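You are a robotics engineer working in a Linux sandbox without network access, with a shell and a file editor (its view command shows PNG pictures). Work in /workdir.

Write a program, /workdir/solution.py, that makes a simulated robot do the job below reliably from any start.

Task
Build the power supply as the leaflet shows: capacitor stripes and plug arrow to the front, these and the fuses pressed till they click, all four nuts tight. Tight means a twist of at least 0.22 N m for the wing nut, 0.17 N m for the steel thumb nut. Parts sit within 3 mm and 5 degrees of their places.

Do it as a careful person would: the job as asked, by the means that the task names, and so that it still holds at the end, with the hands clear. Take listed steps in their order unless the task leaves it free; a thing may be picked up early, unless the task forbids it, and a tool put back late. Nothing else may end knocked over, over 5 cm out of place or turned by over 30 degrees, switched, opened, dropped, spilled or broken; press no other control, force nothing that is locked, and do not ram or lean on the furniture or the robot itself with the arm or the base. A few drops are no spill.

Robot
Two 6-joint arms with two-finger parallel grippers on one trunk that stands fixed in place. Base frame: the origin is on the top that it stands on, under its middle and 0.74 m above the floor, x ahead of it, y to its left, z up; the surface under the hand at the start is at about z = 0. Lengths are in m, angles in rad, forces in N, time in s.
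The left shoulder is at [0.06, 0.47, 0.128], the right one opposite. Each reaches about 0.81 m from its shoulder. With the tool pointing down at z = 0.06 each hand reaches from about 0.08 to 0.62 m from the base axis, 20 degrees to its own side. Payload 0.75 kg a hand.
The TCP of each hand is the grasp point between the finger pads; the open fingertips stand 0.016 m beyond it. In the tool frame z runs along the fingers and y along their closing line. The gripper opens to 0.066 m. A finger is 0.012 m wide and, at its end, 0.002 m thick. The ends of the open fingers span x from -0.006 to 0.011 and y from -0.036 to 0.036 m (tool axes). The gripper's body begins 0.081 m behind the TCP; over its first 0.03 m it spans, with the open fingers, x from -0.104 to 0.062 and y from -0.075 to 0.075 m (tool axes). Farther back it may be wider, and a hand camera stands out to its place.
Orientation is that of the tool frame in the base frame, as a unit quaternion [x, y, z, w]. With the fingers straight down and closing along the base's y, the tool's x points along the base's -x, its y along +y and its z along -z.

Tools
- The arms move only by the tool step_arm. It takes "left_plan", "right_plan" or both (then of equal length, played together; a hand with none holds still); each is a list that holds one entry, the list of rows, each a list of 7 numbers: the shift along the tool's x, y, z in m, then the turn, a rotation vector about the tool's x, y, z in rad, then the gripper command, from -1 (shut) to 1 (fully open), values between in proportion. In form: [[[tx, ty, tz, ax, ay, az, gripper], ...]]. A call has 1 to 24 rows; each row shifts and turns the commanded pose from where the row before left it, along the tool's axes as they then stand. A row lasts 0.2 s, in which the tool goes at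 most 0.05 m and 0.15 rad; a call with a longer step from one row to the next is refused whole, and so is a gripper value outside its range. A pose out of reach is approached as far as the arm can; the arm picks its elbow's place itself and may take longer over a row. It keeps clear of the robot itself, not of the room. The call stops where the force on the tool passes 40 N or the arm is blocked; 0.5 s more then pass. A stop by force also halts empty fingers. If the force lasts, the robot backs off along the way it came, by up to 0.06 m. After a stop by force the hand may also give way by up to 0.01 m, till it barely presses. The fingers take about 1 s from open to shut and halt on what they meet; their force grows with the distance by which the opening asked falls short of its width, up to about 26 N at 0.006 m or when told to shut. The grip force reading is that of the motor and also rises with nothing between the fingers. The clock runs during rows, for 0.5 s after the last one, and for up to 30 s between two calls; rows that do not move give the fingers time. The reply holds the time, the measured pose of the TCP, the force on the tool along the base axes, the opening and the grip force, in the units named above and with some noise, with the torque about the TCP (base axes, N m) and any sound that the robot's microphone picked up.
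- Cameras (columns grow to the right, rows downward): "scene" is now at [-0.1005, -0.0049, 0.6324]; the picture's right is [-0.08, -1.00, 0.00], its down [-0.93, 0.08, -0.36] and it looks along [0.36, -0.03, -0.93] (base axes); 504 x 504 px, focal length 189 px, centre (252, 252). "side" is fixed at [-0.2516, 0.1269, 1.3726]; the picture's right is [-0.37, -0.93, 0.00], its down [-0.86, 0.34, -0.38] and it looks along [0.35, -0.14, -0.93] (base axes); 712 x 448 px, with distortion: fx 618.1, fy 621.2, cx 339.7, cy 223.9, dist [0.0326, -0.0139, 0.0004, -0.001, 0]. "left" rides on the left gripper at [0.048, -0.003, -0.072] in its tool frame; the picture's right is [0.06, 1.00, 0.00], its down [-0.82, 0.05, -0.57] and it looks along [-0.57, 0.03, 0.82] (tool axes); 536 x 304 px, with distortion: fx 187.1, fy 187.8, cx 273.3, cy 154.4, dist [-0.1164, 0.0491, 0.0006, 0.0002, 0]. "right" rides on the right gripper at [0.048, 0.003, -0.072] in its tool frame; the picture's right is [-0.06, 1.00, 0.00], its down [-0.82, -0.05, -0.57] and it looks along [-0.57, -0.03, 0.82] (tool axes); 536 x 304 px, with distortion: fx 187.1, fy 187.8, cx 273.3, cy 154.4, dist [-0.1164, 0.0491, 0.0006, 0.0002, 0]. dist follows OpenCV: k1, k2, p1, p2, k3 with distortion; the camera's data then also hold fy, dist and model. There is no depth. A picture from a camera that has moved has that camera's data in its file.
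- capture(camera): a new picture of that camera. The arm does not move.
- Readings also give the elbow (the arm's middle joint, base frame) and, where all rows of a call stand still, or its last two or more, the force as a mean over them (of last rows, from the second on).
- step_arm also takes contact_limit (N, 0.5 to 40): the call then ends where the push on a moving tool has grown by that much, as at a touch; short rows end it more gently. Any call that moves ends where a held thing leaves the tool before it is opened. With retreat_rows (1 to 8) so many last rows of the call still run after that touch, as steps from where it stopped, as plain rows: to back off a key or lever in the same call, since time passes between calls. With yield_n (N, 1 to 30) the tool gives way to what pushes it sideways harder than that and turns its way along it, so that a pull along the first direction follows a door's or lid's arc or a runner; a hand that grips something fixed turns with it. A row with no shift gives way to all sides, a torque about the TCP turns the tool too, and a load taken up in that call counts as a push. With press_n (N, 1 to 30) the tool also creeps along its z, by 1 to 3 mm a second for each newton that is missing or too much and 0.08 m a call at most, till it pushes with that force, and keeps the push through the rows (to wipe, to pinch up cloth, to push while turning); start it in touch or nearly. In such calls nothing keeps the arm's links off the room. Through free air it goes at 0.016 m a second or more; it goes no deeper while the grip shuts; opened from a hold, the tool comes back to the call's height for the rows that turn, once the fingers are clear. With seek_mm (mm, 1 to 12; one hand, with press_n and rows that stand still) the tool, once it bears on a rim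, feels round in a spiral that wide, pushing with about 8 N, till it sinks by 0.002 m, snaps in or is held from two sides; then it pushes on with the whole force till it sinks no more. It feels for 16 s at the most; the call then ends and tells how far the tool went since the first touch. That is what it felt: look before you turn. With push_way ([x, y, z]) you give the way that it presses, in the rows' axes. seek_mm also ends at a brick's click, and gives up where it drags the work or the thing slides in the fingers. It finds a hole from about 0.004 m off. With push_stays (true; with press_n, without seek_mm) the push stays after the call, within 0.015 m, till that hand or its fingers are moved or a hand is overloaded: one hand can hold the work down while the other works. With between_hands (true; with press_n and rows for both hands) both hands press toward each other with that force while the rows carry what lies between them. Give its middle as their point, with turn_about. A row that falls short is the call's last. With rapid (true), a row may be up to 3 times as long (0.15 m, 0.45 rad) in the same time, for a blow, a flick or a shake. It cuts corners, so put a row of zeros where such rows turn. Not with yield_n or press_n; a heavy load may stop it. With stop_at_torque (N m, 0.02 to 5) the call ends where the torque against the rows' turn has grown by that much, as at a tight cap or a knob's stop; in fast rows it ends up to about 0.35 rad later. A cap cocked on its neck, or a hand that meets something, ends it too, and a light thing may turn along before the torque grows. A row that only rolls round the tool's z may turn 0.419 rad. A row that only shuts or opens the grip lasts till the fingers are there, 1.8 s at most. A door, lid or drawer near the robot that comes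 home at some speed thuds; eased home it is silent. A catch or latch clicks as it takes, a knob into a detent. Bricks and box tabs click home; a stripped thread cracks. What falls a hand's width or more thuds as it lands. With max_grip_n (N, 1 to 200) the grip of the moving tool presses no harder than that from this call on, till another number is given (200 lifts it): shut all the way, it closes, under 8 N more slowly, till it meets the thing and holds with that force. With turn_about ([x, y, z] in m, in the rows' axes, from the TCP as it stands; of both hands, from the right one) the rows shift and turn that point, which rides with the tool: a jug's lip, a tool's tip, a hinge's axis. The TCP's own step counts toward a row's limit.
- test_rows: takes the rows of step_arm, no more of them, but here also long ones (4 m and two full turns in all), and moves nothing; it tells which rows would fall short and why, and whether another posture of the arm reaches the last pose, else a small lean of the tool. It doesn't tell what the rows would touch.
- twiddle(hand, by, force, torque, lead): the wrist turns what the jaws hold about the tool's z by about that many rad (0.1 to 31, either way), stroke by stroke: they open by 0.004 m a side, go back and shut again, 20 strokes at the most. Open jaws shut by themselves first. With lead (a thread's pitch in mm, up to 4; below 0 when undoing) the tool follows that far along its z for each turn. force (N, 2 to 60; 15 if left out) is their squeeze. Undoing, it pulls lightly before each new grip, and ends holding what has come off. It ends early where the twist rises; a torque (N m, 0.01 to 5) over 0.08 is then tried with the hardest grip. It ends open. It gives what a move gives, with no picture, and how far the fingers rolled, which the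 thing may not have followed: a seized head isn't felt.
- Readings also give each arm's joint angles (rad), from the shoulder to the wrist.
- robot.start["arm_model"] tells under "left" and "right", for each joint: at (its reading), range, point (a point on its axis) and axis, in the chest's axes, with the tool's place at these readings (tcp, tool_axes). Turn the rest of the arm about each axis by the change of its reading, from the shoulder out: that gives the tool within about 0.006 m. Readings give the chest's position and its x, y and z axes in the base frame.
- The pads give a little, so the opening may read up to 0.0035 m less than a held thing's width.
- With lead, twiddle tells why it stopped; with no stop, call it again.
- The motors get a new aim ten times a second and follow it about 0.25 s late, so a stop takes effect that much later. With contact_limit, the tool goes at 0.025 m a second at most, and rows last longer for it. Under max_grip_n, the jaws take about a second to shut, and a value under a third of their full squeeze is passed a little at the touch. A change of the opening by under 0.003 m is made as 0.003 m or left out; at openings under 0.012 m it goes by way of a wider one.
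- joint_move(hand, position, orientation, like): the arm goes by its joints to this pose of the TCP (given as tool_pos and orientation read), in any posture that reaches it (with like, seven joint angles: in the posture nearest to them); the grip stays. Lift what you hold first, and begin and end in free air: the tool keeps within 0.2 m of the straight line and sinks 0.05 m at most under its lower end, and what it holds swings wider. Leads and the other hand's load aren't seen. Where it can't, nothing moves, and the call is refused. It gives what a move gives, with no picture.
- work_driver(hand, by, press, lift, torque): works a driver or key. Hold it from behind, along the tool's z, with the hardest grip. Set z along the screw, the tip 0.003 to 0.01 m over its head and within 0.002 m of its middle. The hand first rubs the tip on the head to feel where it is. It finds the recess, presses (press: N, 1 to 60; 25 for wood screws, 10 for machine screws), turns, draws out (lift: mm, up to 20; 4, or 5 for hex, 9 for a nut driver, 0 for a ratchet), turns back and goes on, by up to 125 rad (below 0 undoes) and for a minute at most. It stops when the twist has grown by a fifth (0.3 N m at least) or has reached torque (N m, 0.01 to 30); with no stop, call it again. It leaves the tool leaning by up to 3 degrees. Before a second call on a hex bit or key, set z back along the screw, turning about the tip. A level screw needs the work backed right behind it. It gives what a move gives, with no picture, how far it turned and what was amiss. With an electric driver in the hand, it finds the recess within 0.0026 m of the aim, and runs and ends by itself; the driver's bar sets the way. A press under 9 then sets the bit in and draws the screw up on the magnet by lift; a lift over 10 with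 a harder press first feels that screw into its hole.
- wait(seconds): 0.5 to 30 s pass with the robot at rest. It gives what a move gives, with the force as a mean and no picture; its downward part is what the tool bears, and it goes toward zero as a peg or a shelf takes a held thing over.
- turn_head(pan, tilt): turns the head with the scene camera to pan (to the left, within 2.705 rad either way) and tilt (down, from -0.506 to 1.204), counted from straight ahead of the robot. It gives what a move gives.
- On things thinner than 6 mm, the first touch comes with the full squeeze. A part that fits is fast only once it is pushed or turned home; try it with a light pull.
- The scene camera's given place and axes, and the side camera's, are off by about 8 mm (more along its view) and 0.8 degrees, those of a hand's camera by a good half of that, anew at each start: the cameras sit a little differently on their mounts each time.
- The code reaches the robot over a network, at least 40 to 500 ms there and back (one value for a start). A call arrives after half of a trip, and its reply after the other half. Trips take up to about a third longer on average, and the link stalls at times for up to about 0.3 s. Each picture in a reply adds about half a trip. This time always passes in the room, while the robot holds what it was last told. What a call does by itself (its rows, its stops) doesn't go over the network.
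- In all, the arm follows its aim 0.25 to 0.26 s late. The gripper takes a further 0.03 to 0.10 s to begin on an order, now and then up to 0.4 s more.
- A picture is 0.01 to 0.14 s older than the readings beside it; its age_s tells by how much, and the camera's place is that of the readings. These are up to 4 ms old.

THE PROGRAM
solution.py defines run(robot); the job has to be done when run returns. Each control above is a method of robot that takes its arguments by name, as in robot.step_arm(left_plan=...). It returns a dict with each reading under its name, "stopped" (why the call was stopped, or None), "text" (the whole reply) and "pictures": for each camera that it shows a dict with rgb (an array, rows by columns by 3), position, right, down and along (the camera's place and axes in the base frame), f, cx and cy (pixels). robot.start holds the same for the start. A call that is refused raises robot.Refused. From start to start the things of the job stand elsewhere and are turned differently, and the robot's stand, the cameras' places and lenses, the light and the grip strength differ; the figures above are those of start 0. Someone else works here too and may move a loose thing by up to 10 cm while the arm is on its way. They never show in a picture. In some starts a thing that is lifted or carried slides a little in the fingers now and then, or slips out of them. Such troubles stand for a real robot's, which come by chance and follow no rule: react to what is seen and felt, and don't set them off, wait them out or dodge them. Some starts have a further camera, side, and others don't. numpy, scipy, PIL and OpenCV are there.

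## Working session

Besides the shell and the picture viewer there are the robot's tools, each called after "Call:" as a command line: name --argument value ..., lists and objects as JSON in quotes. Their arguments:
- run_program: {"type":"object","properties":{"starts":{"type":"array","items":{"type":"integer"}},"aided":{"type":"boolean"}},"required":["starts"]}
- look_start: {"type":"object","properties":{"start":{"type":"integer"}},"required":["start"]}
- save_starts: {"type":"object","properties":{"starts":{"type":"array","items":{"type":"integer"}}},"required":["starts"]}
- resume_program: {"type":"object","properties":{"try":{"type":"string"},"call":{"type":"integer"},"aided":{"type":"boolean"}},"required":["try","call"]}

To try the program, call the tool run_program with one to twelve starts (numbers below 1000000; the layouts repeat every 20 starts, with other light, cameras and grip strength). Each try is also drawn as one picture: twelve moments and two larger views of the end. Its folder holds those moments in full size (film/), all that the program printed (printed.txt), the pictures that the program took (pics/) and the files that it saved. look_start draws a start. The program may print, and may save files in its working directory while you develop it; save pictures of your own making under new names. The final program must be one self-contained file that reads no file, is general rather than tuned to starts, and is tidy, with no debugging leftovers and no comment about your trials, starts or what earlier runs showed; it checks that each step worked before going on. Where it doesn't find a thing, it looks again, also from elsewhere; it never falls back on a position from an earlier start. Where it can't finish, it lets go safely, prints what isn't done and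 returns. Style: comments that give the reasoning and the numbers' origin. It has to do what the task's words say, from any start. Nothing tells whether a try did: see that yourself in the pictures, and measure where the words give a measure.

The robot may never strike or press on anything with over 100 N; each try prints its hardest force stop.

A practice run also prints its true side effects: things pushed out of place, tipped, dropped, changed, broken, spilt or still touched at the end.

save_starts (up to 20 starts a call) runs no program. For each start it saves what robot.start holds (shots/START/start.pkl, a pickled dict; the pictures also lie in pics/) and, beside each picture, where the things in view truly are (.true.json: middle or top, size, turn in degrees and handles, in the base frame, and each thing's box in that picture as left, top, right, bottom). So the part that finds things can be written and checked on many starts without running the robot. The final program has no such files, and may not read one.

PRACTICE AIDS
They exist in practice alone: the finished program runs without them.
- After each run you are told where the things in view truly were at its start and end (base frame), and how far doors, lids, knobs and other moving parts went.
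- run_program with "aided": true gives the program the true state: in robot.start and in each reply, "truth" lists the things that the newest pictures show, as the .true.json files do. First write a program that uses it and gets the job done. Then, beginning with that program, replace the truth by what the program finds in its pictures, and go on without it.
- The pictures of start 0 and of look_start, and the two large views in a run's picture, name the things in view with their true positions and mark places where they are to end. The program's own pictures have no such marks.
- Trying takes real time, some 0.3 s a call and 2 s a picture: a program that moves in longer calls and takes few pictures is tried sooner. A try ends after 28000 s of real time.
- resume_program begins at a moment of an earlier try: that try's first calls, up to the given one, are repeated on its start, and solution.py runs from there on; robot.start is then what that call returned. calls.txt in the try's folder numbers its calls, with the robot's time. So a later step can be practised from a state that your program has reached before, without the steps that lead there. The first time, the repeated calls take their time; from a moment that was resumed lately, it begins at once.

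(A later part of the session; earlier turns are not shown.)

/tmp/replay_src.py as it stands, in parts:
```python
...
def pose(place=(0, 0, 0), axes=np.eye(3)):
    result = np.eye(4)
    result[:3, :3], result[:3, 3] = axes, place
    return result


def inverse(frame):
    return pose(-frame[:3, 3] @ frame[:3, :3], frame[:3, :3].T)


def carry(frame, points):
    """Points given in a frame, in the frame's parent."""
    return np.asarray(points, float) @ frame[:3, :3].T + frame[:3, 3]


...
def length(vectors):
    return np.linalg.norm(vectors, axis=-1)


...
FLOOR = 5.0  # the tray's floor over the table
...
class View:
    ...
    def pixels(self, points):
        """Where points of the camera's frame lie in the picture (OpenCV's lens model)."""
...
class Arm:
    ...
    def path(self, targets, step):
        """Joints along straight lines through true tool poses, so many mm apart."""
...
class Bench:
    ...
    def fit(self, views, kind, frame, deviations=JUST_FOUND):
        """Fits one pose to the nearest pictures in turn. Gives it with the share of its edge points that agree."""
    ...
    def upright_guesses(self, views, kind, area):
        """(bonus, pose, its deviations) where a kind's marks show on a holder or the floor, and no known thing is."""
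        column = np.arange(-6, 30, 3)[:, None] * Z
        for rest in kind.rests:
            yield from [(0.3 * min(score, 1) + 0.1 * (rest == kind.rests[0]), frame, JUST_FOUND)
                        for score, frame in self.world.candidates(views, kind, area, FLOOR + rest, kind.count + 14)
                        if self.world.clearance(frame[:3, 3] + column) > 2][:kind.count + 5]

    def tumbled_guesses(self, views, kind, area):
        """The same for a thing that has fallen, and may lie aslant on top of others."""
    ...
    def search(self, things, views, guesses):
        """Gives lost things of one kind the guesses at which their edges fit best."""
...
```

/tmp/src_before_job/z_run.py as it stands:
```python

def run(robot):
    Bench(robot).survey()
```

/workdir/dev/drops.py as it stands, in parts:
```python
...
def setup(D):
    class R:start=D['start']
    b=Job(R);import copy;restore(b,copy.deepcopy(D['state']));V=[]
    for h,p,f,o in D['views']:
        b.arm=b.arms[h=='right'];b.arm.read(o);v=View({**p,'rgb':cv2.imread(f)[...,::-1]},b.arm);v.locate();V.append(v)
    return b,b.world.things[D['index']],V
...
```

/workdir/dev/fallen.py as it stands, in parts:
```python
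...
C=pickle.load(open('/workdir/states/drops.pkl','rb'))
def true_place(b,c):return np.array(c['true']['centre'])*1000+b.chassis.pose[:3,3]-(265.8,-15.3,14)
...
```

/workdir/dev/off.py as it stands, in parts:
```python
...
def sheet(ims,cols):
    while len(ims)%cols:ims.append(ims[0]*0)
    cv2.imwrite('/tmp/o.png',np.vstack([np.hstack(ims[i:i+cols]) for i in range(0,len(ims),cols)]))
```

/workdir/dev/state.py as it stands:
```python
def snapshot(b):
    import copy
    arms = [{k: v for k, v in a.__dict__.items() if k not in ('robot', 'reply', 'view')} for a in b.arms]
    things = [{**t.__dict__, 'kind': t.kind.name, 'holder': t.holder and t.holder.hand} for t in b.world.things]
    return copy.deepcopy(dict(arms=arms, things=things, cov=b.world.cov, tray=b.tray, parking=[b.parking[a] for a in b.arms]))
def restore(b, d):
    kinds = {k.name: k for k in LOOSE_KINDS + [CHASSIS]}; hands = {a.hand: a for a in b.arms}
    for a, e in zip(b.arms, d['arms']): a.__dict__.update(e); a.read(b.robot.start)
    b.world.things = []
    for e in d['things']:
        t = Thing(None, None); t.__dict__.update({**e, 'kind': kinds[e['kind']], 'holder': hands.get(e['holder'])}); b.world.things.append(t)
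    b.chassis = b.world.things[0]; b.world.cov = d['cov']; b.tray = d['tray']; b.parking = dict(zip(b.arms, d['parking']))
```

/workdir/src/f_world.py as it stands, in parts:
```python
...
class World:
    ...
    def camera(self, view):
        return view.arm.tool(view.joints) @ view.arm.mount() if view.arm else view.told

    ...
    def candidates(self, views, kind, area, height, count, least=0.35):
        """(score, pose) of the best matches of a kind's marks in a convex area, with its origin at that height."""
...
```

```bash
cd /workdir && cat src/i_job.py src/z_run.py; cat dev/drops.py dev/fallen.py; cat dev/exp_drop3.py
```

```text
# ---------------------------------------------------------------------------------------------
# The job.
# ---------------------------------------------------------------------------------------------
class Seat:
    """A part's place on the chassis or the board. Its entry is the height over it at which the two first meet."""

    def __init__(self, kind, base, place, entry, angle=0.0):
        self.kind, self.base, self.place, self.entry = kind, base, pose(place, turn(Z * angle)), entry


def leaflet():
    """All seats, in the leaflet's order. The heights are the thicknesses of the parts below, added up."""
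    studs = [(x, y + BOARD_PLACE[1], top) for (x, y), top in zip(CORNERS, STUD_TOPS)]
    on_board = BOARD_PLACE[2] + BOARD_TOP
    return [
        *(Seat(kind, CHASSIS, (x, y, z), BOLT_TOP - z)
          for kind, z in ((PAD, 0), (TRANSFORMER, 3), (DISC, 30.6), (WING_NUT, 33.7)) for x, y in BOLTS),
        *(Seat(SPACER, CHASSIS, (x, y, 0), top) for x, y, top in studs),
        Seat(BOARD, CHASSIS, BOARD_PLACE, max(STUD_TOPS) - BOARD_PLACE[2]),
        *(Seat(THUMB_NUT, CHASSIS, (x, y, on_board), top - on_board) for x, y, top in studs[:2]),
        *(Seat(FUSE, BOARD, (x, y, 9), 6, np.pi / 2) for x, y in FUSE_CLIPS),
        *(Seat(CAPACITOR, BOARD, (x, y, BOARD_TOP), 4.5) for x, y in CAPACITOR_RINGS),
        Seat(PLUG, BOARD, (*PLUG_SOCKET, BOARD_TOP), 7)]


SKEW = np.radians(5)  # allowed by the task
TIGHT = {WING_NUT: 0.22, THUMB_NUT: 0.17}  # N m, from the task
# The turn after which a nut offers the same grip again (two wings, ten flats), and the opening
# with which the fingers pass round it.
REGRIP = {WING_NUT: (np.pi, 44), THUMB_NUT: (np.pi / 5, 33)}
STROKE = (-2.85, 1.6)  # rad; the wrist's range is 3.05 either way, and the rest is kept for tightening
RUN_DOWN = 38.0  # rad; either nut takes six turns from the thread's start to its seat
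SNUG = 0.12  # N m; three times what the wrist's friction reads
# How high a push fit stands over its seat before the click, and from where down it is surely in its guide.
PUSH_FITS = {FUSE: (3.0, 4.8), CAPACITOR: (1.1, 3.2), PLUG: (1.5, 5.9)}


class Job(Hands):
    """Mounts the parts one by one."""

    def __init__(self, robot):
        super().__init__(robot)
        self.seats = leaflet()  # those still empty; the first is being worked on
        self.spin = 0.0  # which of its like ways round the held part is to go in

    def build(self):
        self.survey()
        while self.seats:
            self.mount(next(t for t in self.world.things if t.kind is self.seats[0].kind and not t.mounted))
            self.seats.pop(0)

    def mount(self, thing):
        """Takes a part to its seat and makes it fast; after a mishap, begins again from where the part then is."""
        fit = self.start_nut if thing.kind in TIGHT else self.press_in if thing.kind in PUSH_FITS else self.slip_on
        fitted = False
        TRACE('say', '=====', thing.kind.name)
        for _ in range(6):
            if thing.pose is None:
                self.find(thing)
            try:
                if not fitted:
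                    self.pick(thing, self.seat())
                    fit(thing)
                    fitted = True
                if thing.kind in TIGHT:
                    self.screw_down(thing)
                return
            except Failed as mishap:
                print(f"Trying again: {mishap}")
                TRACE('say', 'MISHAP', mishap)
                self.recover()
        raise Failed(f"the {thing.kind.name} could not be fitted")

    def recover(self):
        try:
            self.free_hand()
        except Failed:  # the thing may slip out while it is being laid down
            self.free_hand()

    # Bringing a part to its seat

    def base(self):
        return next(thing for thing in self.world.things if thing.kind is self.seats[0].base)

    def seat(self):
        return self.base().pose @ self.seats[0].place

    def target(self, height=0.0):
        """The tool's pose with the held part so high over its seat."""
        return raised(spun(self.seat(), self.spin), height) @ inverse(self.held.pose)

    def offset(self):
        """Where the held part is, counted from its seat."""
        return self.held.where()[:3, 3] - self.seat()[:3, 3]

    def skew(self, thing):
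        """How far a part is turned from its seat."""
        return abs(heading(inverse(spun(self.seat(), self.spin)) @ thing.where()))

    def bring(self, thing):
        """Carries the held part to just over its entry."""
        arm, entry = self.arm, self.seats[0].entry

        def merit(spin):
            tool = spun(self.seat(), spin) @ inverse(thing.pose)
            if thing.kind in TIGHT:  # wound back, for a long first stroke
                return -abs(arm.clockwise * wrapped(arm.solve(tool, arm.joints)[5]) - STROKE[0] - 0.1)
            return self.merit(tool, thing.kind.width + 6, [thing, self.base()])

        self.spin = max(spins(0 if thing.kind in TIGHT else thing.kind.period), key=merit)
        arm.clicked = False
        self.travel(self.target(entry + 20))
        self.check_hold()
        if self.seen[self.base()] is False and thing.kind is not BOARD:  # the board hides what is under it
            self.world.jolt(12 * JOLT)  # something may have pushed the chassis
            self.look()
            TRACE('say', '  BASE NOT SEEN', self.seen[self.base()])
        self.go(self.target(entry + 4), step=3)
        self.check_hold()
        TRACE('say', '  over', self.seen[self.base()], self.offset())

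    def lower(self, end, enough, within=np.inf):
        """Lowers the held part to so high over its seat; a click, or a stall under the second height, counts as well.

        The joints stop with half a mm of scatter, which is about the play. So a part that stalls,
        or ends farther aside than it may, is lifted and comes down again: first against its
        miss, then also on a spiral round the aim, in case that is off.
        """
        entry, bias = self.seats[0].entry, np.zeros(3)
        for attempt in range(14):
            aside = 0.45 * np.sqrt(max(attempt - 2, 0)) * turn(Z * 2.4 * attempt) @ X
            for _ in range(20):
                height = self.offset()[2]
                # Past the threads' starts and steps, in the top 11 mm, the strides are longer.
                sank = self.step_down(pose(bias + aside) @ self.target(), height, end, 4 if height > entry - 11 else 8)
                TRACE('say', '  lower', attempt, self.offset(), self.arm.force.round(), '' if sank else 'STALL')
                self.check_grip()
                if not sank or self.offset()[2] < end + 1:
                    break
            miss = self.offset() - aside
            if self.arm.clicked or miss[2] < enough and abs(miss[:2]).max() < within + 0.1 * attempt:
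                return
            bias[:2] -= np.clip(miss[:2] / 2, -0.6, 0.6)
            self.lift(5)
        raise Failed(f"the {self.held.kind.name} did not go down to its seat")

    def lift(self, height):
        self.arm.move(self.target(min(self.offset()[2], self.seats[0].entry + 1) + height), step=2.5)
        self.world.jolt(JOLT / 2)
        self.check_hold()

    def leave(self, thing, height=0.0):
        """Lets go of the part at its seat, and looks that it has neither jammed nor come up with the fingers."""
        self.let_go(raised(spun(self.seat(), self.spin), height))
        thing.mounted = True
        self.world.jolt(JOLT)
        self.look()
        frames = [raised(thing.pose, rise) for rise in np.arange(-2, self.seats[0].entry + 3)]
        scores = self.world.matches(self.view, thing, frames)
        TRACE('say', '  left', self.seen.get(thing), scores[:5].max(), scores[5:].max(), (inverse(self.seat()) @ thing.pose)[:3, 3])
        if scores[5:].max() > scores[:5].max() + 0.2:  # by chance, a wrong height leads by 0.1 at the most
            thing.pose = frames[scores.argmax()]
            raise Failed(f"the {thing.kind.name} did not stay down")

    def slip_on(self, thing):
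        """Threads a part on its bolt or studs. The thin ones slide down the last mm, where the fingertips end."""
        self.bring(thing)
        under = TIP - thing.pose[2, 3]
        end = under + 1.5 if under > -1.5 else 0
        self.lower(end, end + 2.5)
        self.leave(thing)

    # Push fits

    def bear(self, target, forces):
        """Pushes down toward a pose, harder each time, till it clicks or the hand slides past the pose."""
        arm = self.arm
        for force in forces:
            if arm.clicked or arm.tool()[2, 3] < target[2, 3] - 2:
                break
            arm.push = force
            arm.move(raised(target, arm.tool()[2, 3] - target[2, 3] - 1), rest=2)
            TRACE('say', '  bear', arm.push, (arm.tool() - target)[:3, 3], arm.force.round())
        arm.relax()

    def press_in(self, thing):
        """Pushes a part home in the fingers and, if it slides in these before it clicks, with their tips."""
        arm, kind = self.arm, thing.kind
        proud, guided = PUSH_FITS[kind]
        self.bring(thing)
        for _ in range(4):
            # The clips' end stops leave a fuse little play, and it tilts in the fingers rather than stall.
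            self.lower(proud, guided, 0.6 if kind is FUSE else np.inf)
            if kind is CAPACITOR:  # after its click it can't be turned, so its stripe gets a last look
                self.check_hold()
                if self.skew(thing) > SKEW / 2:
                    self.lift(3)
                    continue
            self.bear(self.target(), (7, 12) if kind is FUSE else (10, 15, 20, 25))  # a fuse slides at 12 N
            if arm.clicked or kind is FUSE:
                break
            self.check_hold()
            if self.offset()[2] < proud + 2:
                break
            self.lift(6)
        else:
            raise Failed(f"the {kind.name} did not go into its socket")
        self.leave(thing, 0 if arm.clicked else proud)
        if not arm.clicked:
            arm.set_opening(0)
            top = pinch(self.seat(), heading(arm.tool()) + np.pi, kind.top + 0.5, MID_TIP)
            for forces in ((16, 23, 30), (22, 29, 35)):  # the task's push fits take 25 N at the most
                self.go(raised(top, proud + 3), step=4)
                self.touch_down(top)
                self.bear(top, forces)
                self.go(raised(top, 15), step=5)
                if arm.clicked:
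                    self.world.put(thing, spun(self.seat(), self.spin), JUST_PLACED)
                    return
            self.world.doubt(thing, JUST_FOUND)
            raise Failed(f"the {kind.name} did not click")

    # Nuts

    def start_nut(self, nut):
        """Sets a nut on its thread and gives it a first stroke under a light push."""
        arm = self.arm
        self.bring(nut)
        for _ in range(4):
            # It rests on the thread's start (4.9 or 6.1 mm up) or on the chamfer (6.9), give or take 1.3.
            self.lower(-3, 8.2)
            arm.move(self.target(self.offset()[2] - 2))
            start = arm.wound()
            free = arm.roll(STROKE[1] - start, stop_at_torque=SNUG)
            TRACE('say', '  first stroke', free, self.offset(), arm.torque[2], arm.opening, arm.force.round())
            self.check_grip()
            # It has caught if it is now well under the chamfer; in doubt, a pull tells.
            if free and (self.offset()[2] < 6.0 or not self.comes_up()):
                self.world.put(nut, raised(self.seat(), self.offset()[2]), JUST_PLACED)
                self.held, nut.mounted = None, True
                return
            arm.roll(start - arm.wound())
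            self.lift(6)
        raise Failed(f"the {nut.kind.name} did not catch its thread")

    def regrip(self, nut, limit, ahead):
        """Lets go of the nut, rolls back toward that limit and takes it again, squarely and low."""
        arm = self.arm
        period, opening = REGRIP[nut.kind]
        back = max((arm.wound() - limit) // period, 0) * period
        for _ in range(4):
            arm.set_opening(opening)
            arm.roll(-back)
            self.world.jolt(JOLT / 2)
            angle = heading(arm.tool()) + np.pi
            self.approach(lambda: pinch(self.seat(), angle, 3.5, ahead))
            if self.shut(nut.kind):
                return
            TRACE('say', '  MISGRIP', self.span)
            back = 0.8 * np.sign(arm.wound() + 1.5)  # it met the wings
        raise Failed(f"the fingers found no hold on the {nut.kind.name}")

    def is_down(self, nut):
        """Whether a picture shows the nut in the fingers on its seat."""
        nut.pose = pose(self.seat()[:3, 3], turn(Z * heading(self.arm.tool())))
        self.look()
        return self.height_seen(nut, np.arange(-1, 7, 0.5))[0] < 2.5

    def screw_down(self, nut):
        """Runs a nut down stroke by stroke, and tightens it."""
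        arm, turned, idle = self.arm, STROKE[1] - STROKE[0], [0.04]
        # The twist aimed at is well over the one asked for; it is lowered only if the grip can't bear it.
        margins = [1.45, 1.3, 1.2, 1.12]
        arm.relax()
        for _ in range(24):
            self.regrip(nut, STROKE[0], 1.0)
            start = arm.wound()
            free = arm.roll(STROKE[1] - start, stop_at_torque=SNUG)
            turned += arm.wound() - start
            TRACE('say', '  stroke', turned, free, carry(inverse(arm.tool()), self.seat()[:3, 3]), arm.torque[2], self.span, arm.opening, arm.force.round())
            if free:
                idle.append(arm.torque[2])
            elif self.is_down(nut) or turned > 0.85 * RUN_DOWN:
                self.regrip(nut, 0.0, 2.2)  # nearer the pads' edge, the twist would squeeze the nut out
                if self.tighten(np.clip(np.median(idle), 0.03, 0.1) + margins.pop(0) * TIGHT[nut.kind]):
                    arm.set_opening(REGRIP[nut.kind][1])
                    self.go(raised(arm.tool(), 30), step=6)
                    self.world.jolt(2 * JOLT)
                    self.look()
                    return
                if not margins:
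                    break
        raise Failed(f"the {nut.kind.name} did not come tight")

    def tighten(self, twist):
        """Turns on in small steps till the wrist reads this twist. False if the grip gives way first.

        The seat takes up some 0.05 N m per step. A wing nut's hub slips at about 0.15 N m, and
        half a rad later the fingers bear on the wings.
        """
        arm = self.arm
        for _ in range(17):
            arm.roll(0.08, rest=1)
            readings = [arm.torque[2]]
            while len(readings) < 3 and np.mean(readings) > twist - 0.02:  # one reading is off by 0.025 N m
                arm.send([], rest=1)
                readings.append(arm.torque[2])
            TRACE('say', '  tighten', twist, np.array(readings), arm.opening, carry(inverse(arm.tool()), self.seat()[:3, 3]))
            if abs(arm.opening - self.span) > 1.6:
                break
            if np.mean(readings) > twist:
                return True
        return False


def run(robot):
    job = Job(robot)
    try:
        job.build()
        job.park()
        print("The power supply is built.")
    except (Failed, robot.Refused) as reason:
        print(f"Stopped: {reason}. Not done: {', '.join(seat.kind.name for seat in job.seats) or 'parking the hands'}.")
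        TRACE('say', 'STOPPED', traceback.format_exc())
        if job.chassis.pose is not None:
            try:
                job.recover()
                job.park()
            except (Failed, robot.Refused) as further:
                print(f"The hand stays where it is: {further}.")
import sys;sys.path.insert(0,'/workdir/dev')
from off import *
import glob
def cases(pattern='026_*'):
    out=[]
    for d in sorted(glob.glob(f'/workdir/runs/{pattern}')):
        run=d.split('/')[-1];start,L,P=pics(run);start={**start,'pictures':{}}
        for D in pickle.load(open(d+'/drops.pkl','rb')):
            D['run']=run;D['start']=start;D['views']=[];T=[]
            for n in range(D['n0']+1,D['n1']+1):
                if n in P:
                    h=L[n-1][1]['camera'];D['views'].append((h,L[n-1][2]['pictures'][h],P[n].replace('runs/','states/pics026/').replace('/pics/','/'),L[n-2][2]));T+=[t for t in L[n-1][2].get('truth',[]) if D['kind'] in t['name']]
            known=[t['pose'][:3,3] for t in D['state']['things'] if t['kind']==D['kind'] and t['pose'] is not None]+[np.array(c['true']['centre'])*1000 for c in out if c['run']==run and c['kind']==D['kind'] and c['true']]
            T=[t for t in T if all(length(np.array(t['centre'][:2])*1000-k[:2])>4 for k in known)]
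            D['true']=min(T[::-1],key=lambda t:length(np.array(t['centre'][:2])*1000-D['was'][:2,3])//8,default=None)
            D['others']=[np.array(c['true']['centre'])*1000 for c in out if c['run']==run and c['true']];out.append(D)
    return out
def setup(D):
    class R:start=D['start']
    b=Job(R);import copy;restore(b,copy.deepcopy(D['state']));V=[]
    for h,p,f,o in D['views']:
        b.arm=b.arms[h=='right'];b.arm.read(o);v=View({**p,'rgb':cv2.imread(f)[...,::-1]},b.arm);v.locate();V.append(v)
    return b,b.world.things[D['index']],V
def crop(b,v,point,size=48,sc=3):
    u=v.pixels(carry(inverse(b.world.camera(v)),point));o=cv2.getRectSubPix(v.rgb.astype(np.uint8)[...,::-1].copy(),(size,size),tuple(map(float,np.clip(u,0,(535,303)))))
    return cv2.resize(o[::-1,::-1],None,fx=sc,fy=sc,interpolation=cv2.INTER_CUBIC)
if __name__=='__main__':
    C=cases();pickle.dump(C,open('/workdir/states/drops.pkl','wb'))
    for kind in LOOSE_KINDS:
        print(kind.name,' '.join(f"{i}:"+(f"t{c['true']['tilt']}z{c['true']['centre'][2]*1000:.0f}" if c['true'] else '?') for i,c in enumerate(C) if c['kind']==kind.name))
    ims=[]
    for i,c in enumerate(C):
        if c['kind']=='thumb nut' and c['true'] and c['true']['tilt']>5:
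            b,t,V=setup(c)
            for k in (0,1,3,4,6):
                o=crop(b,V[min(k,len(V)-1)],np.array(c['true']['centre'])*1000);cv2.putText(o,f"{i} t{c['true']['tilt']}",(2,12),0,.4,(0,255,255));ims.append(o)
    sheet(ims,10)
import sys;sys.path.insert(0,'/workdir/dev')
from drops import *
import time
C=pickle.load(open('/workdir/states/drops.pkl','rb'))
def true_place(b,c):return np.array(c['true']['centre'])*1000+b.chassis.pose[:3,3]-(265.8,-15.3,14)
def draw(b,v,kind,f,size=48,sc=3):
    rel=inverse(b.world.camera(v))@f;o=crop(b,v,f[:3,3],size,sc);c=np.clip(v.pixels(rel[:3,3]),0,(535,303))
    P=carry(f,kind.seen_from(inverse(rel)[:3,3])[0]);u=b.world._edges(v,kind,rel,~b.world.hidden(P,b.world.camera(v)[:3,3],b.world.solids_of(kind,f)))[1]
    for p in (c-u)*sc+size*sc/2:
        if 0<=p.min() and p.max()<size*sc:o[int(p[1]),int(p[0])]=(0,0,255)
    return o
if __name__=='__main__':
    ims=[]
    for i,c in enumerate(C):
        if c['kind']!=sys.argv[1] or not c['true']:continue
        b,t,V=setup(c);K=FALLEN[t.kind];p=true_place(b,c);V4=V[:4];t0=time.time()
        A=[np.eye(3),turn(np.pi*Y),*(turn(Z*a)@turn(Y*np.pi/2) for a in np.arange(6)*np.pi/3)]
        F=np.array([b.world.tumbled(V4,K,pose(p+(2,-2,3),a)) for a in A]);S=sum(b.world.contrasts(v,K,F,0.8) for v in V4);f=F[S.argmax()]
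        g,share=b.fit(V4,K,f,TUMBLED);al=F[:,:3,2]@f[:3,2];al=abs(al) if t.kind is SPACER else al
        print(i,'t',c['true']['tilt'],round(np.degrees(np.arccos(f[2,2]))),(f[:3,3]-p).round(1),f'score {S.max():.0f} next {max([0,*S[al<.8]]):.0f} share {share:.2f}',round(np.degrees(np.arccos(g[2,2]))),np.array([b.world.matches(v,type('T',(),dict(kind=K)),[f])[0] for v in V4]).round(2))
        if c['true']['tilt']>5:ims+=[draw(b,v,K,f,*((72,2) if t.kind is CAPACITOR else (48,3))) for v in V[:5]]
    sheet(ims,10);import os;os.rename('/tmp/o.png','/tmp/o_'+sys.argv[1][:3]+'.png')

DROPS = []
def drop(job, thing, share):
    arm = job.arm; move = arm.move
    def cut(*targets, step=35, rest=0):
        if step != 25: return move(*targets, step=step, rest=rest)
        path = arm.path(targets, step); k = min(int(share * len(path)) + 1, len(path)); play = arm.play
        def opened(rows):
            rows = rows + [[0, 0, 0, 0, 0, 0, -1] for _ in range(max(k + 2 - len(path), 0))]
            arm.grip = min((arm.opening + 4) / 33 - 1, 1)
            for r in rows[-3:]: r[6] = arm.grip
            return play(rows)
        arm.play = opened
        try: arm.follow(path[:k + 2])
        finally: del arm.play
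        raise Failed('dropped on purpose')
    arm.move = cut
    try: job.bring(thing)
    finally: del arm.move
def experiment(robot):
    seed = int(abs(robot.start['left_contact_force'][2] * 1000 + robot.start['pictures']['scene']['rgb'].sum())); rng = np.random.default_rng(seed)
    job = Job(robot); job.survey(); S = leaflet()
    if rng.random() < 0.25: plan = [(0, 0), (1, 0), (2, 0), (3, 0), (6, 1), (7, 1), (11, 1), (10, 1), (8, 1), (9, 1), (13, 1), (14, 1)]
    else: plan = [(8, 0), (9, 0), (10, 0), (11, 0), (12, 0), (17, 2), (13, 1), (14, 1), (18, 1), (19, 1)]
    used = []
    for i, fall in plan:
        job.seats = [S[i]]; thing = next(t for t in job.world.things if t.kind is S[i].kind and t not in used); used.append(thing)
        try:
            if fall == 2:
                place = S[i].place; off = rng.choice([-14, -7, 5, 9]); S[i].place = spun(place, np.radians(off)); square = job.square; TRACE('say', 'OFF BY', off)
                def undo(t):
                    S[i].place = place; square(t)
                job.square = undo
                try: job.pick(thing, job.seat()); job.press_in(thing); undo(thing)
                except Failed as e: TRACE('say', 'MISHAP', e); job.recover()
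                continue
            if not fall: job.mount(thing); continue
            TRACE('say', '=====', thing.kind.name)
            first = len(LOG); before = thing.pose[:3, 3].copy()
            job.pick(thing, job.seat()); drop(job, thing, rng.uniform(0.05, 0.55))
        except Failed as e:
            TRACE('say', 'MISHAP', e); arm = job.arm; held = job.held
            if not held: job.rise(110); continue
            was = thing.where(); job.held = None; thing.lose(); arm.push = 0; arm.set_opening(arm.opening + 8); job.rise(110); arm.set_opening(66, wait=False)
            n0 = len(LOG); spot = thing.last_place + 30 * unit(before - thing.last_place); middle = job.chassis.pose[:3, 3]
            centre = np.array([np.clip(spot[0], middle[0] - 30, middle[0] + 30), spot[1], 0])
            for x, y, yaw in ((0, 50, -0.9), (-50, 0, 0), (50, 0, 0), (0, -50, 0.9)):
                for view in job.view_from(arm, centre + (x, y, 0), 110, yaw): job.world.observe(view)
            for yaw in (1.3, 0, -1.3):
                for view in job.view_from(arm, spot, 90, yaw): job.world.observe(view)
            DROPS.append(dict(index=job.world.things.index(thing), kind=thing.kind.name, first=first, n0=n0, n1=len(LOG), was=was, before=before, state=snapshot(job)))
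            pickle.dump(DROPS, open('drops.pkl', 'wb'))
        except TypeError: pass
```

View /workdir/start0/pics/000_side.png

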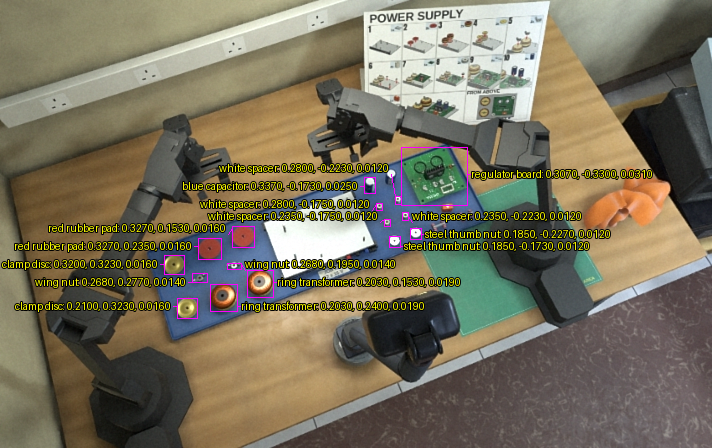

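```bash
cd /workdir && cat dev/off.py dev/build.py dev/sub.py; ls dev; ls states | head -50; ls states/pics026
```

```text
"""offline harness: the present source on the stored state and picture of a look"""
import sys;sys.path.insert(0,'/workdir/dev')
from replay import *
from crops import pics
G=load();globals().update({k:v for k,v in G.items() if not k.startswith('__') and k not in('run','play')})
class Run:
    def __init__(s,run):
        s.start,s.L,s.P=pics(run);s.S=pickle.load(open(f'/workdir/states/{run}.pkl','rb'));s.old=run<'015'
    def at(s,n,state=None):
        class R:start=s.start
        b=G.get('Job',G['Hands'])(R);R.start=[e[2] for e in s.L[:n] if e[0]!='capture'][-1];restore(b,s.S[state or n])
        if s.old and WING_NUT.width<20:
            for t in b.world.things:
                if t.kind is WING_NUT and t.pose is not None:t.pose=t.pose@pose(axes=turn(Z*np.pi/2))
        h=s.L[n-1][1]['camera'];arm=b.arms[h=='right'];p=dict(s.L[n-1][2]['pictures'][h]);p['rgb']=cv2.imread(s.P[n])[...,::-1]
        v=View(p,arm);v.locate();return b,v
def sheet(ims,cols):
    while len(ims)%cols:ims.append(ims[0]*0)
    cv2.imwrite('/tmp/o.png',np.vstack([np.hstack(ims[i:i+cols]) for i in range(0,len(ims),cols)]))
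"""build.py [dev tail file] : joins src/*.py into solution.py (dev build with log, or final without)"""
import sys,glob,re
def source():
    return ''.join(open(f).read() for f in sorted(glob.glob('/workdir/src/*.py')))
if __name__=='__main__':
    s=source()
    if len(sys.argv)>1: s+=open('/workdir/dev/tail.py').read()+open('/workdir/dev/state.py').read()+(open(sys.argv[1]).read() if sys.argv[1]!='-' else '')
    else: s=re.sub(r'^ *TRACE\(.*\n','',s,flags=re.M).rstrip()+'\n'
    open('/workdir/solution.py','w').write(s);compile(s,'solution.py','exec');print(len(s.split('\n')),'lines')
def sub(p,*pairs):
    p='/workdir/src/'+p+'.py';s=open(p).read()
    for a,b in pairs:
        assert s.count(a)==1,(p,a,s.count(a));s=s.replace(a,b)
    open(p,'w').write(s)
ba.py
base0.py
build.py
calls.py
crops.py
drops.py
exp_drop.py
exp_drop2.py
exp_drop3.py
exp_probe.py
exp_pull.py
exp_shape.py
exp_test.py
fallen.py
fits.py
geofit.py
joints.py
kin0.py
lead.py
mock.py
mont.py
off.py
ortho.py
pulls.py
pure.py
replay.py
shape.py
showlead.py
slides.py
snap.py
speed.py
stalls.py
starts.py
state.py
sub.py
surv.py
tail.py
tight.py
tight2.py
tumb.py
tumb2.py
012_start2.pkl
012_start3.pkl
013_start2.pkl
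015_start10.lead
015_start11.lead
015_start12.lead
015_start13.lead
015_start14.lead
015_start15.lead
015_start16.lead
015_start17.lead
015_start17.pkl
015_start6.lead
015_start7.lead
015_start8.lead
015_start8.pkl
015_start9.lead
a.pkl
drops.pkl
pics026
026_start1
026_start10
026_start11
026_start12
026_start2
026_start3
026_start4
026_start5
026_start6
026_start7
026_start8
026_start9
```

```bash
cd /workdir && export OMP_NUM_THREADS=1 OPENBLAS_NUM_THREADS=1 && cat > dev/find0.py <<'E'
import sys;sys.path.insert(0,'/workdir/dev')
from fallen import *
sq=np.array([[1, 1], [1, -1], [-1, -1], [-1, 1]])
for i,c in enumerate(C):
    if c['kind'] not in sys.argv[1:] or not c['true']:continue
    b,t,V=setup(c);p=true_place(b,c);V4=V[:4];t0=time.time()
    where=V4,t.kind,t.last_place[:2]+120*sq
    G_=[g for g in [*b.upright_guesses(*where), *b.tumbled_guesses(*where)] if all(length(g[1][:2,3]-(o[:2]+p[:2]-np.array(c['true']['centre'][:2])*1000))>12 for o in c['others'])]
    b.search([t],V4,G_)
    print(i,c['kind'],'t',c['true']['tilt'],p.round(),None if t.pose is None else ((t.pose[:3,3]-p).round(1),round(np.degrees(np.arccos(t.pose[2,2])))),f'{time.time()-t0:.0f}s',flush=True)
E
(python3 dev/find0.py "thumb nut" > /tmp/a.txt 2>&1 &); python3 dev/find0.py spacer capacitor > /tmp/b.txt 2>&1; sleep 20; cat /tmp/a.txt /tmp/b.txt
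```

```text
0 thumb nut t 153 [ 219. -135.   17.] None 2s
1 thumb nut t 0 [ 210. -164.   12.] (array([ 1.7, -0.5, -7. ]), 0) 2s
10 thumb nut t 31 [ 196. -139.   14.] (array([-0.3,  3.3, -5.7]), 31) 2s
11 thumb nut t 0 [ 233. -149.   12.] (array([-0.3, -0.2, -7.1]), 0) 2s
12 thumb nut t 0 [ 186. -209.   12.] (array([-0.6,  0.6, -7. ]), 0) 2s
13 thumb nut t 0 [ 241. -146.   12.] (array([-0.2, -0.1, -7.1]), 0) 2s
22 thumb nut t 0 [ 192. -152.   12.] (array([ 0.2, -0.1, -7.1]), 0) 2s
23 thumb nut t 90 [ 260. -161.   16.] None 2s
24 thumb nut t 180 [ 217. -144.   12.] (array([-0. ,  1. , -8.5]), 0) 2s
25 thumb nut t 0 [ 244. -143.   12.] (array([ 0.1,  0.2, -7. ]), 0) 2s
34 thumb nut t 90 [ 206. -117.   25.] None 2s
41 thumb nut t 0 [ 187. -165.   12.] (array([-0.3,  0.7, -7. ]), 0) 2s
42 thumb nut t 0 [ 194. -219.   12.] (array([ 2.2, -1.3, -6.8]), 0) 2s
43 thumb nut t 0 [ 255. -138.   12.] (array([ 2. , -0.5, -7. ]), 0) 2s
52 thumb nut t 0 [ 175. -168.   12.] None 2s
53 thumb nut t 180 [ 167. -134.   12.] (array([ 1.7, -1.4, -8.4]), 0) 2s
54 thumb nut t 0 [ 180. -173.   12.] None 2s
55 thumb nut t 0 [ 190. -168.   12.] (array([ 0.4,  0.2, -7. ]), 0) 2s
58 thumb nut t 180 [ 217. -158.   12.] (array([-2.6,  0.1, -7.8]), 0) 2s
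59 thumb nut t 180 [ 186. -196.   12.] None 2s
68 thumb nut t 180 [ 227. -120.   21.] None 2s
69 thumb nut t 0 [ 219. -153.   12.] (array([ 1.4, -1.1, -7.1]), 0) 2s
2 capacitor t 90 [ 337. -174.   18.] None 9s
6 spacer t 0 [ 233. -207.   12.] (array([ 0.4, -0.3, -7. ]), 0) 2s
7 spacer t 0 [295. -88.  21.] None 2s
8 spacer t 0 [ 229. -108.   21.] None 2s
9 spacer t 0 [ 292. -188.   12.] (array([ 0.4, -0.3, -7.1]), 0) 2s
14 capacitor t 90 [ 291. -160.   18.] None 9s
18 spacer t 0 [ 239. -172.   12.] (array([-0.2, -0.5, -7. ]), 0) 2s
19 spacer t 0 [ 296. -116.   21.] None 2s
20 spacer t 180 [ 230. -156.   12.] (array([ 0.4, -0.5, -7. ]), 0) 2s
21 spacer t 90 [ 292. -198.   11.] None 2s
30 spacer t 90 [ 249. -161.   11.] None 2s
31 spacer t 90 [ 181. -151.   11.] None 2s
32 spacer t 0 [ 267. -179.   12.] (array([-0.7,  0.2, -7.4]), 0) 2s
33 spacer t 90 [ 234. -208.   11.] None 2s
37 spacer t 0 [ 277. -217.   12.] (array([-0.9,  0. , -7.2]), 0) 2s
38 spacer t 0 [ 290. -138.   12.] (array([-1. ,  0.4, -7.2]), 0) 2s
39 spacer t 0 [ 231. -122.   21.] None 2s
40 spacer t 0 [ 261. -190.   12.] (array([-0.8,  0.2, -7.1]), 0) 2s
44 capacitor t 90 [ 319. -166.   18.] (array([-120.5,  -37. ,  -12.9]), 0) 9s
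48 spacer t 0 [ 225. -170.   12.] (array([ -4.2, -25.1,  -7. ]), 0) 2s
49 spacer t 0 [ 251. -118.   21.] (array([-32.4, -70.2,  -3.4]), 8) 2s
50 spacer t 0 [ 244. -102.   21.] None 2s
51 spacer t 0 [ 280. -199.   12.] (array([-58.8,   3.6,  -7.1]), 0) 2s
56 capacitor t 90 [ 283. -155.   17.] None 9s
60 capacitor t 90 [ 282. -166.   18.] None 9s
64 spacer t 0 [ 262. -154.   12.] (array([ 0.4, -0.3, -7.2]), 0) 2s
65 spacer t 90 [ 284. -139.   11.] (array([-50.5, -25.1,  10.6]), 10) 2s
66 spacer t 90 [ 232. -136.   11.] None 2s
67 spacer t 0 [ 235. -220.   12.] (array([ 0.6,  0.2, -7.2]), 0) 2s
```

```bash
cd /workdir && export OMP_NUM_THREADS=1 OPENBLAS_NUM_THREADS=1 && cat dev/replay.py | head -40; cat > /tmp/t.py <<'E'
import sys;sys.path.insert(0,'/workdir/dev')
from fallen import *
sq=np.array([[1, 1], [1, -1], [-1, -1], [-1, 1]])
ims=[]
for i in (52,54):
    c=C[i];b,t,V=setup(c);p=true_place(b,c);V4=V[:4]
    print(i,p.round(),t.last_place.round())
    for s,f in b.world.candidates(V4,t.kind,t.last_place[:2]+120*sq,FLOOR,6,0.1):
        g,sh=b.fit(V4,t.kind,f);print('  ',round(s,2),f[:3,3],round(sh,2),g[:3,3].round(1))
    for v in V4:
        o=v.rgb.astype(np.uint8)[...,::-1].copy();u=v.pixels(carry(inverse(b.world.camera(v)),p));cv2.circle(o,tuple(int(x) for x in u),25,(0,0,255));ims.append(o[::-1,::-1])
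        print('   cam',b.world.camera(v)[:3,3].round())
sheet(ims,2)
E
python3 /tmp/t.py
```

```text
"""replays a try's replies to the present source"""
import sys,pickle,cv2,numpy as np
sys.path.insert(0,'/workdir/dev')
from build import source
from mont import mont
class End(BaseException):pass
class Fake:
    replay=True
    class Refused(Exception):pass
    def __init__(s,run,upto=1e9):
        s.d=f'/workdir/runs/{run}';s.start,s.log=pickle.load(open(s.d+'/log.pkl','rb'));s.i=0;s.upto=upto
        import os;s.pics=sorted([f for f in os.listdir(s.d+'/pics') if f.endswith('png') and not f.startswith('000')],key=lambda f:int(f.split('_')[0]))
        s.pics=s.pics[len(s.pics)-sum(len(e[2]['pictures']) for e in s.log):]
    def __getattr__(s,name):
        def call(**k):
            if s.i>=min(len(s.log),s.upto) or s.log[s.i][0]!=name:print('replay ends at',s.i,name);raise End
            o=s.log[s.i][2];s.i+=1
            for c,p in o['pictures'].items():p['rgb']=cv2.imread(f'{s.d}/pics/{s.pics.pop(0)}')[...,::-1]
            return o
        return call
def load(extra=None):
    G={'__name__':'solution'};s=source()+open('/workdir/dev/tail.py').read()+open('/workdir/dev/state.py').read()+(open(extra).read() if extra else '');open('/tmp/replay_src.py','w').write(s);exec(compile(s,'/tmp/replay_src.py','exec'),G);return G
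def play(G,run,upto=1e9):
    try:G['run'](Fake(run,upto))
    except End:pass
def overlay(G,world,view,things=None,sc=2,zoom=None):
    o=cv2.resize(view.rgb.astype(np.uint8)[...,::-1],None,fx=sc,fy=sc,interpolation=cv2.INTER_CUBIC);cam=world.camera(view);sol=world.solids();c=None
    for t in things or world.things:
        if t.pose is None:continue
        f=t.where(view.joints if t.holder is view.arm else None);rel=G['inverse'](cam)@f
        P=G['carry'](f,t.kind.seen_from(G['inverse'](rel)[:3,3])[0]);keep,u,n,_=world._edges(view,t.kind,rel,~world.hidden(P,cam[:3,3],sol))
        if t is zoom:c=view.pixels(G['carry'](rel,[0,0,t.kind.face*.6]))
        if not len(u):continue
        off,ok=view.edge_offsets(u,n,t.kind.edges[keep,9:12],2)
        for p,g in zip((u+.5)*sc-.5,ok&(abs(off)<.8)):cv2.circle(o,(int(p[0]+.5),int(p[1]+.5)),1,(0,255,0) if g else (255,0,255),-1)
    if c is not None:o=cv2.getRectSubPix(o,(400,400),tuple(float(x) for x in (c+.5)*sc))
    return np.ascontiguousarray(o[::-1,::-1])
def load_run(run):
    G={'__name__':'solution'};f=f'/workdir/runs/{run}/solution.py';exec(compile(open(f).read(),f,'exec'),G);return G
def truth(G):
52 [ 175. -168.   12.] [ 185. -157.   56.]
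   0.93 [ 198.37 -208.06    5.  ] 0.38 [ 198.7 -208.     5. ]
   0.93 [ 176.37 -169.06    5.  ] 0.93 [ 176.7 -169.4    5.2]
   0.55 [ 175.37 -265.06    5.  ] 0.0 [ 175.4 -265.1    5. ]
   0.49 [181.37 -46.06   5.  ] 0.0 [181.4 -46.1   5. ]
   0.39 [ 179.37 -116.06    5.  ] 0.0 [ 179.4 -116.1    5. ]
   0.36 [ 248.37 -273.06    5.  ] 0.0 [ 248.4 -273.1    5. ]
   cam [ 209. -103.  179.]
   cam [ 144. -175.  178.]
   cam [ 243. -177.  179.]
   cam [ 203. -253.  177.]
54 [ 180. -173.   12.] [ 187. -165.   57.]
   0.94 [ 198.77 -219.29    5.  ] 0.33 [ 198.6 -220.4    4.9]
   0.91 [ 178.77 -172.29    5.  ] 0.97 [ 179.3 -172.5    5.3]
   0.59 [185.77 -51.29   5.  ] 0.0 [185.8 -51.3   5. ]
   0.54 [ 175.77 -268.29    5.  ] 0.0 [ 175.8 -268.3    5. ]
   0.37 [ 182.77 -120.29    5.  ] 0.0 [ 182.8 -120.3    5. ]
   0.32 [185.77 -78.29   5.  ] 0.0 [185.8 -78.3   5. ]
   cam [ 211. -108.  173.]
   cam [ 145. -185.  171.]
   cam [ 246. -185.  171.]
   cam [ 206. -266.  173.]
```

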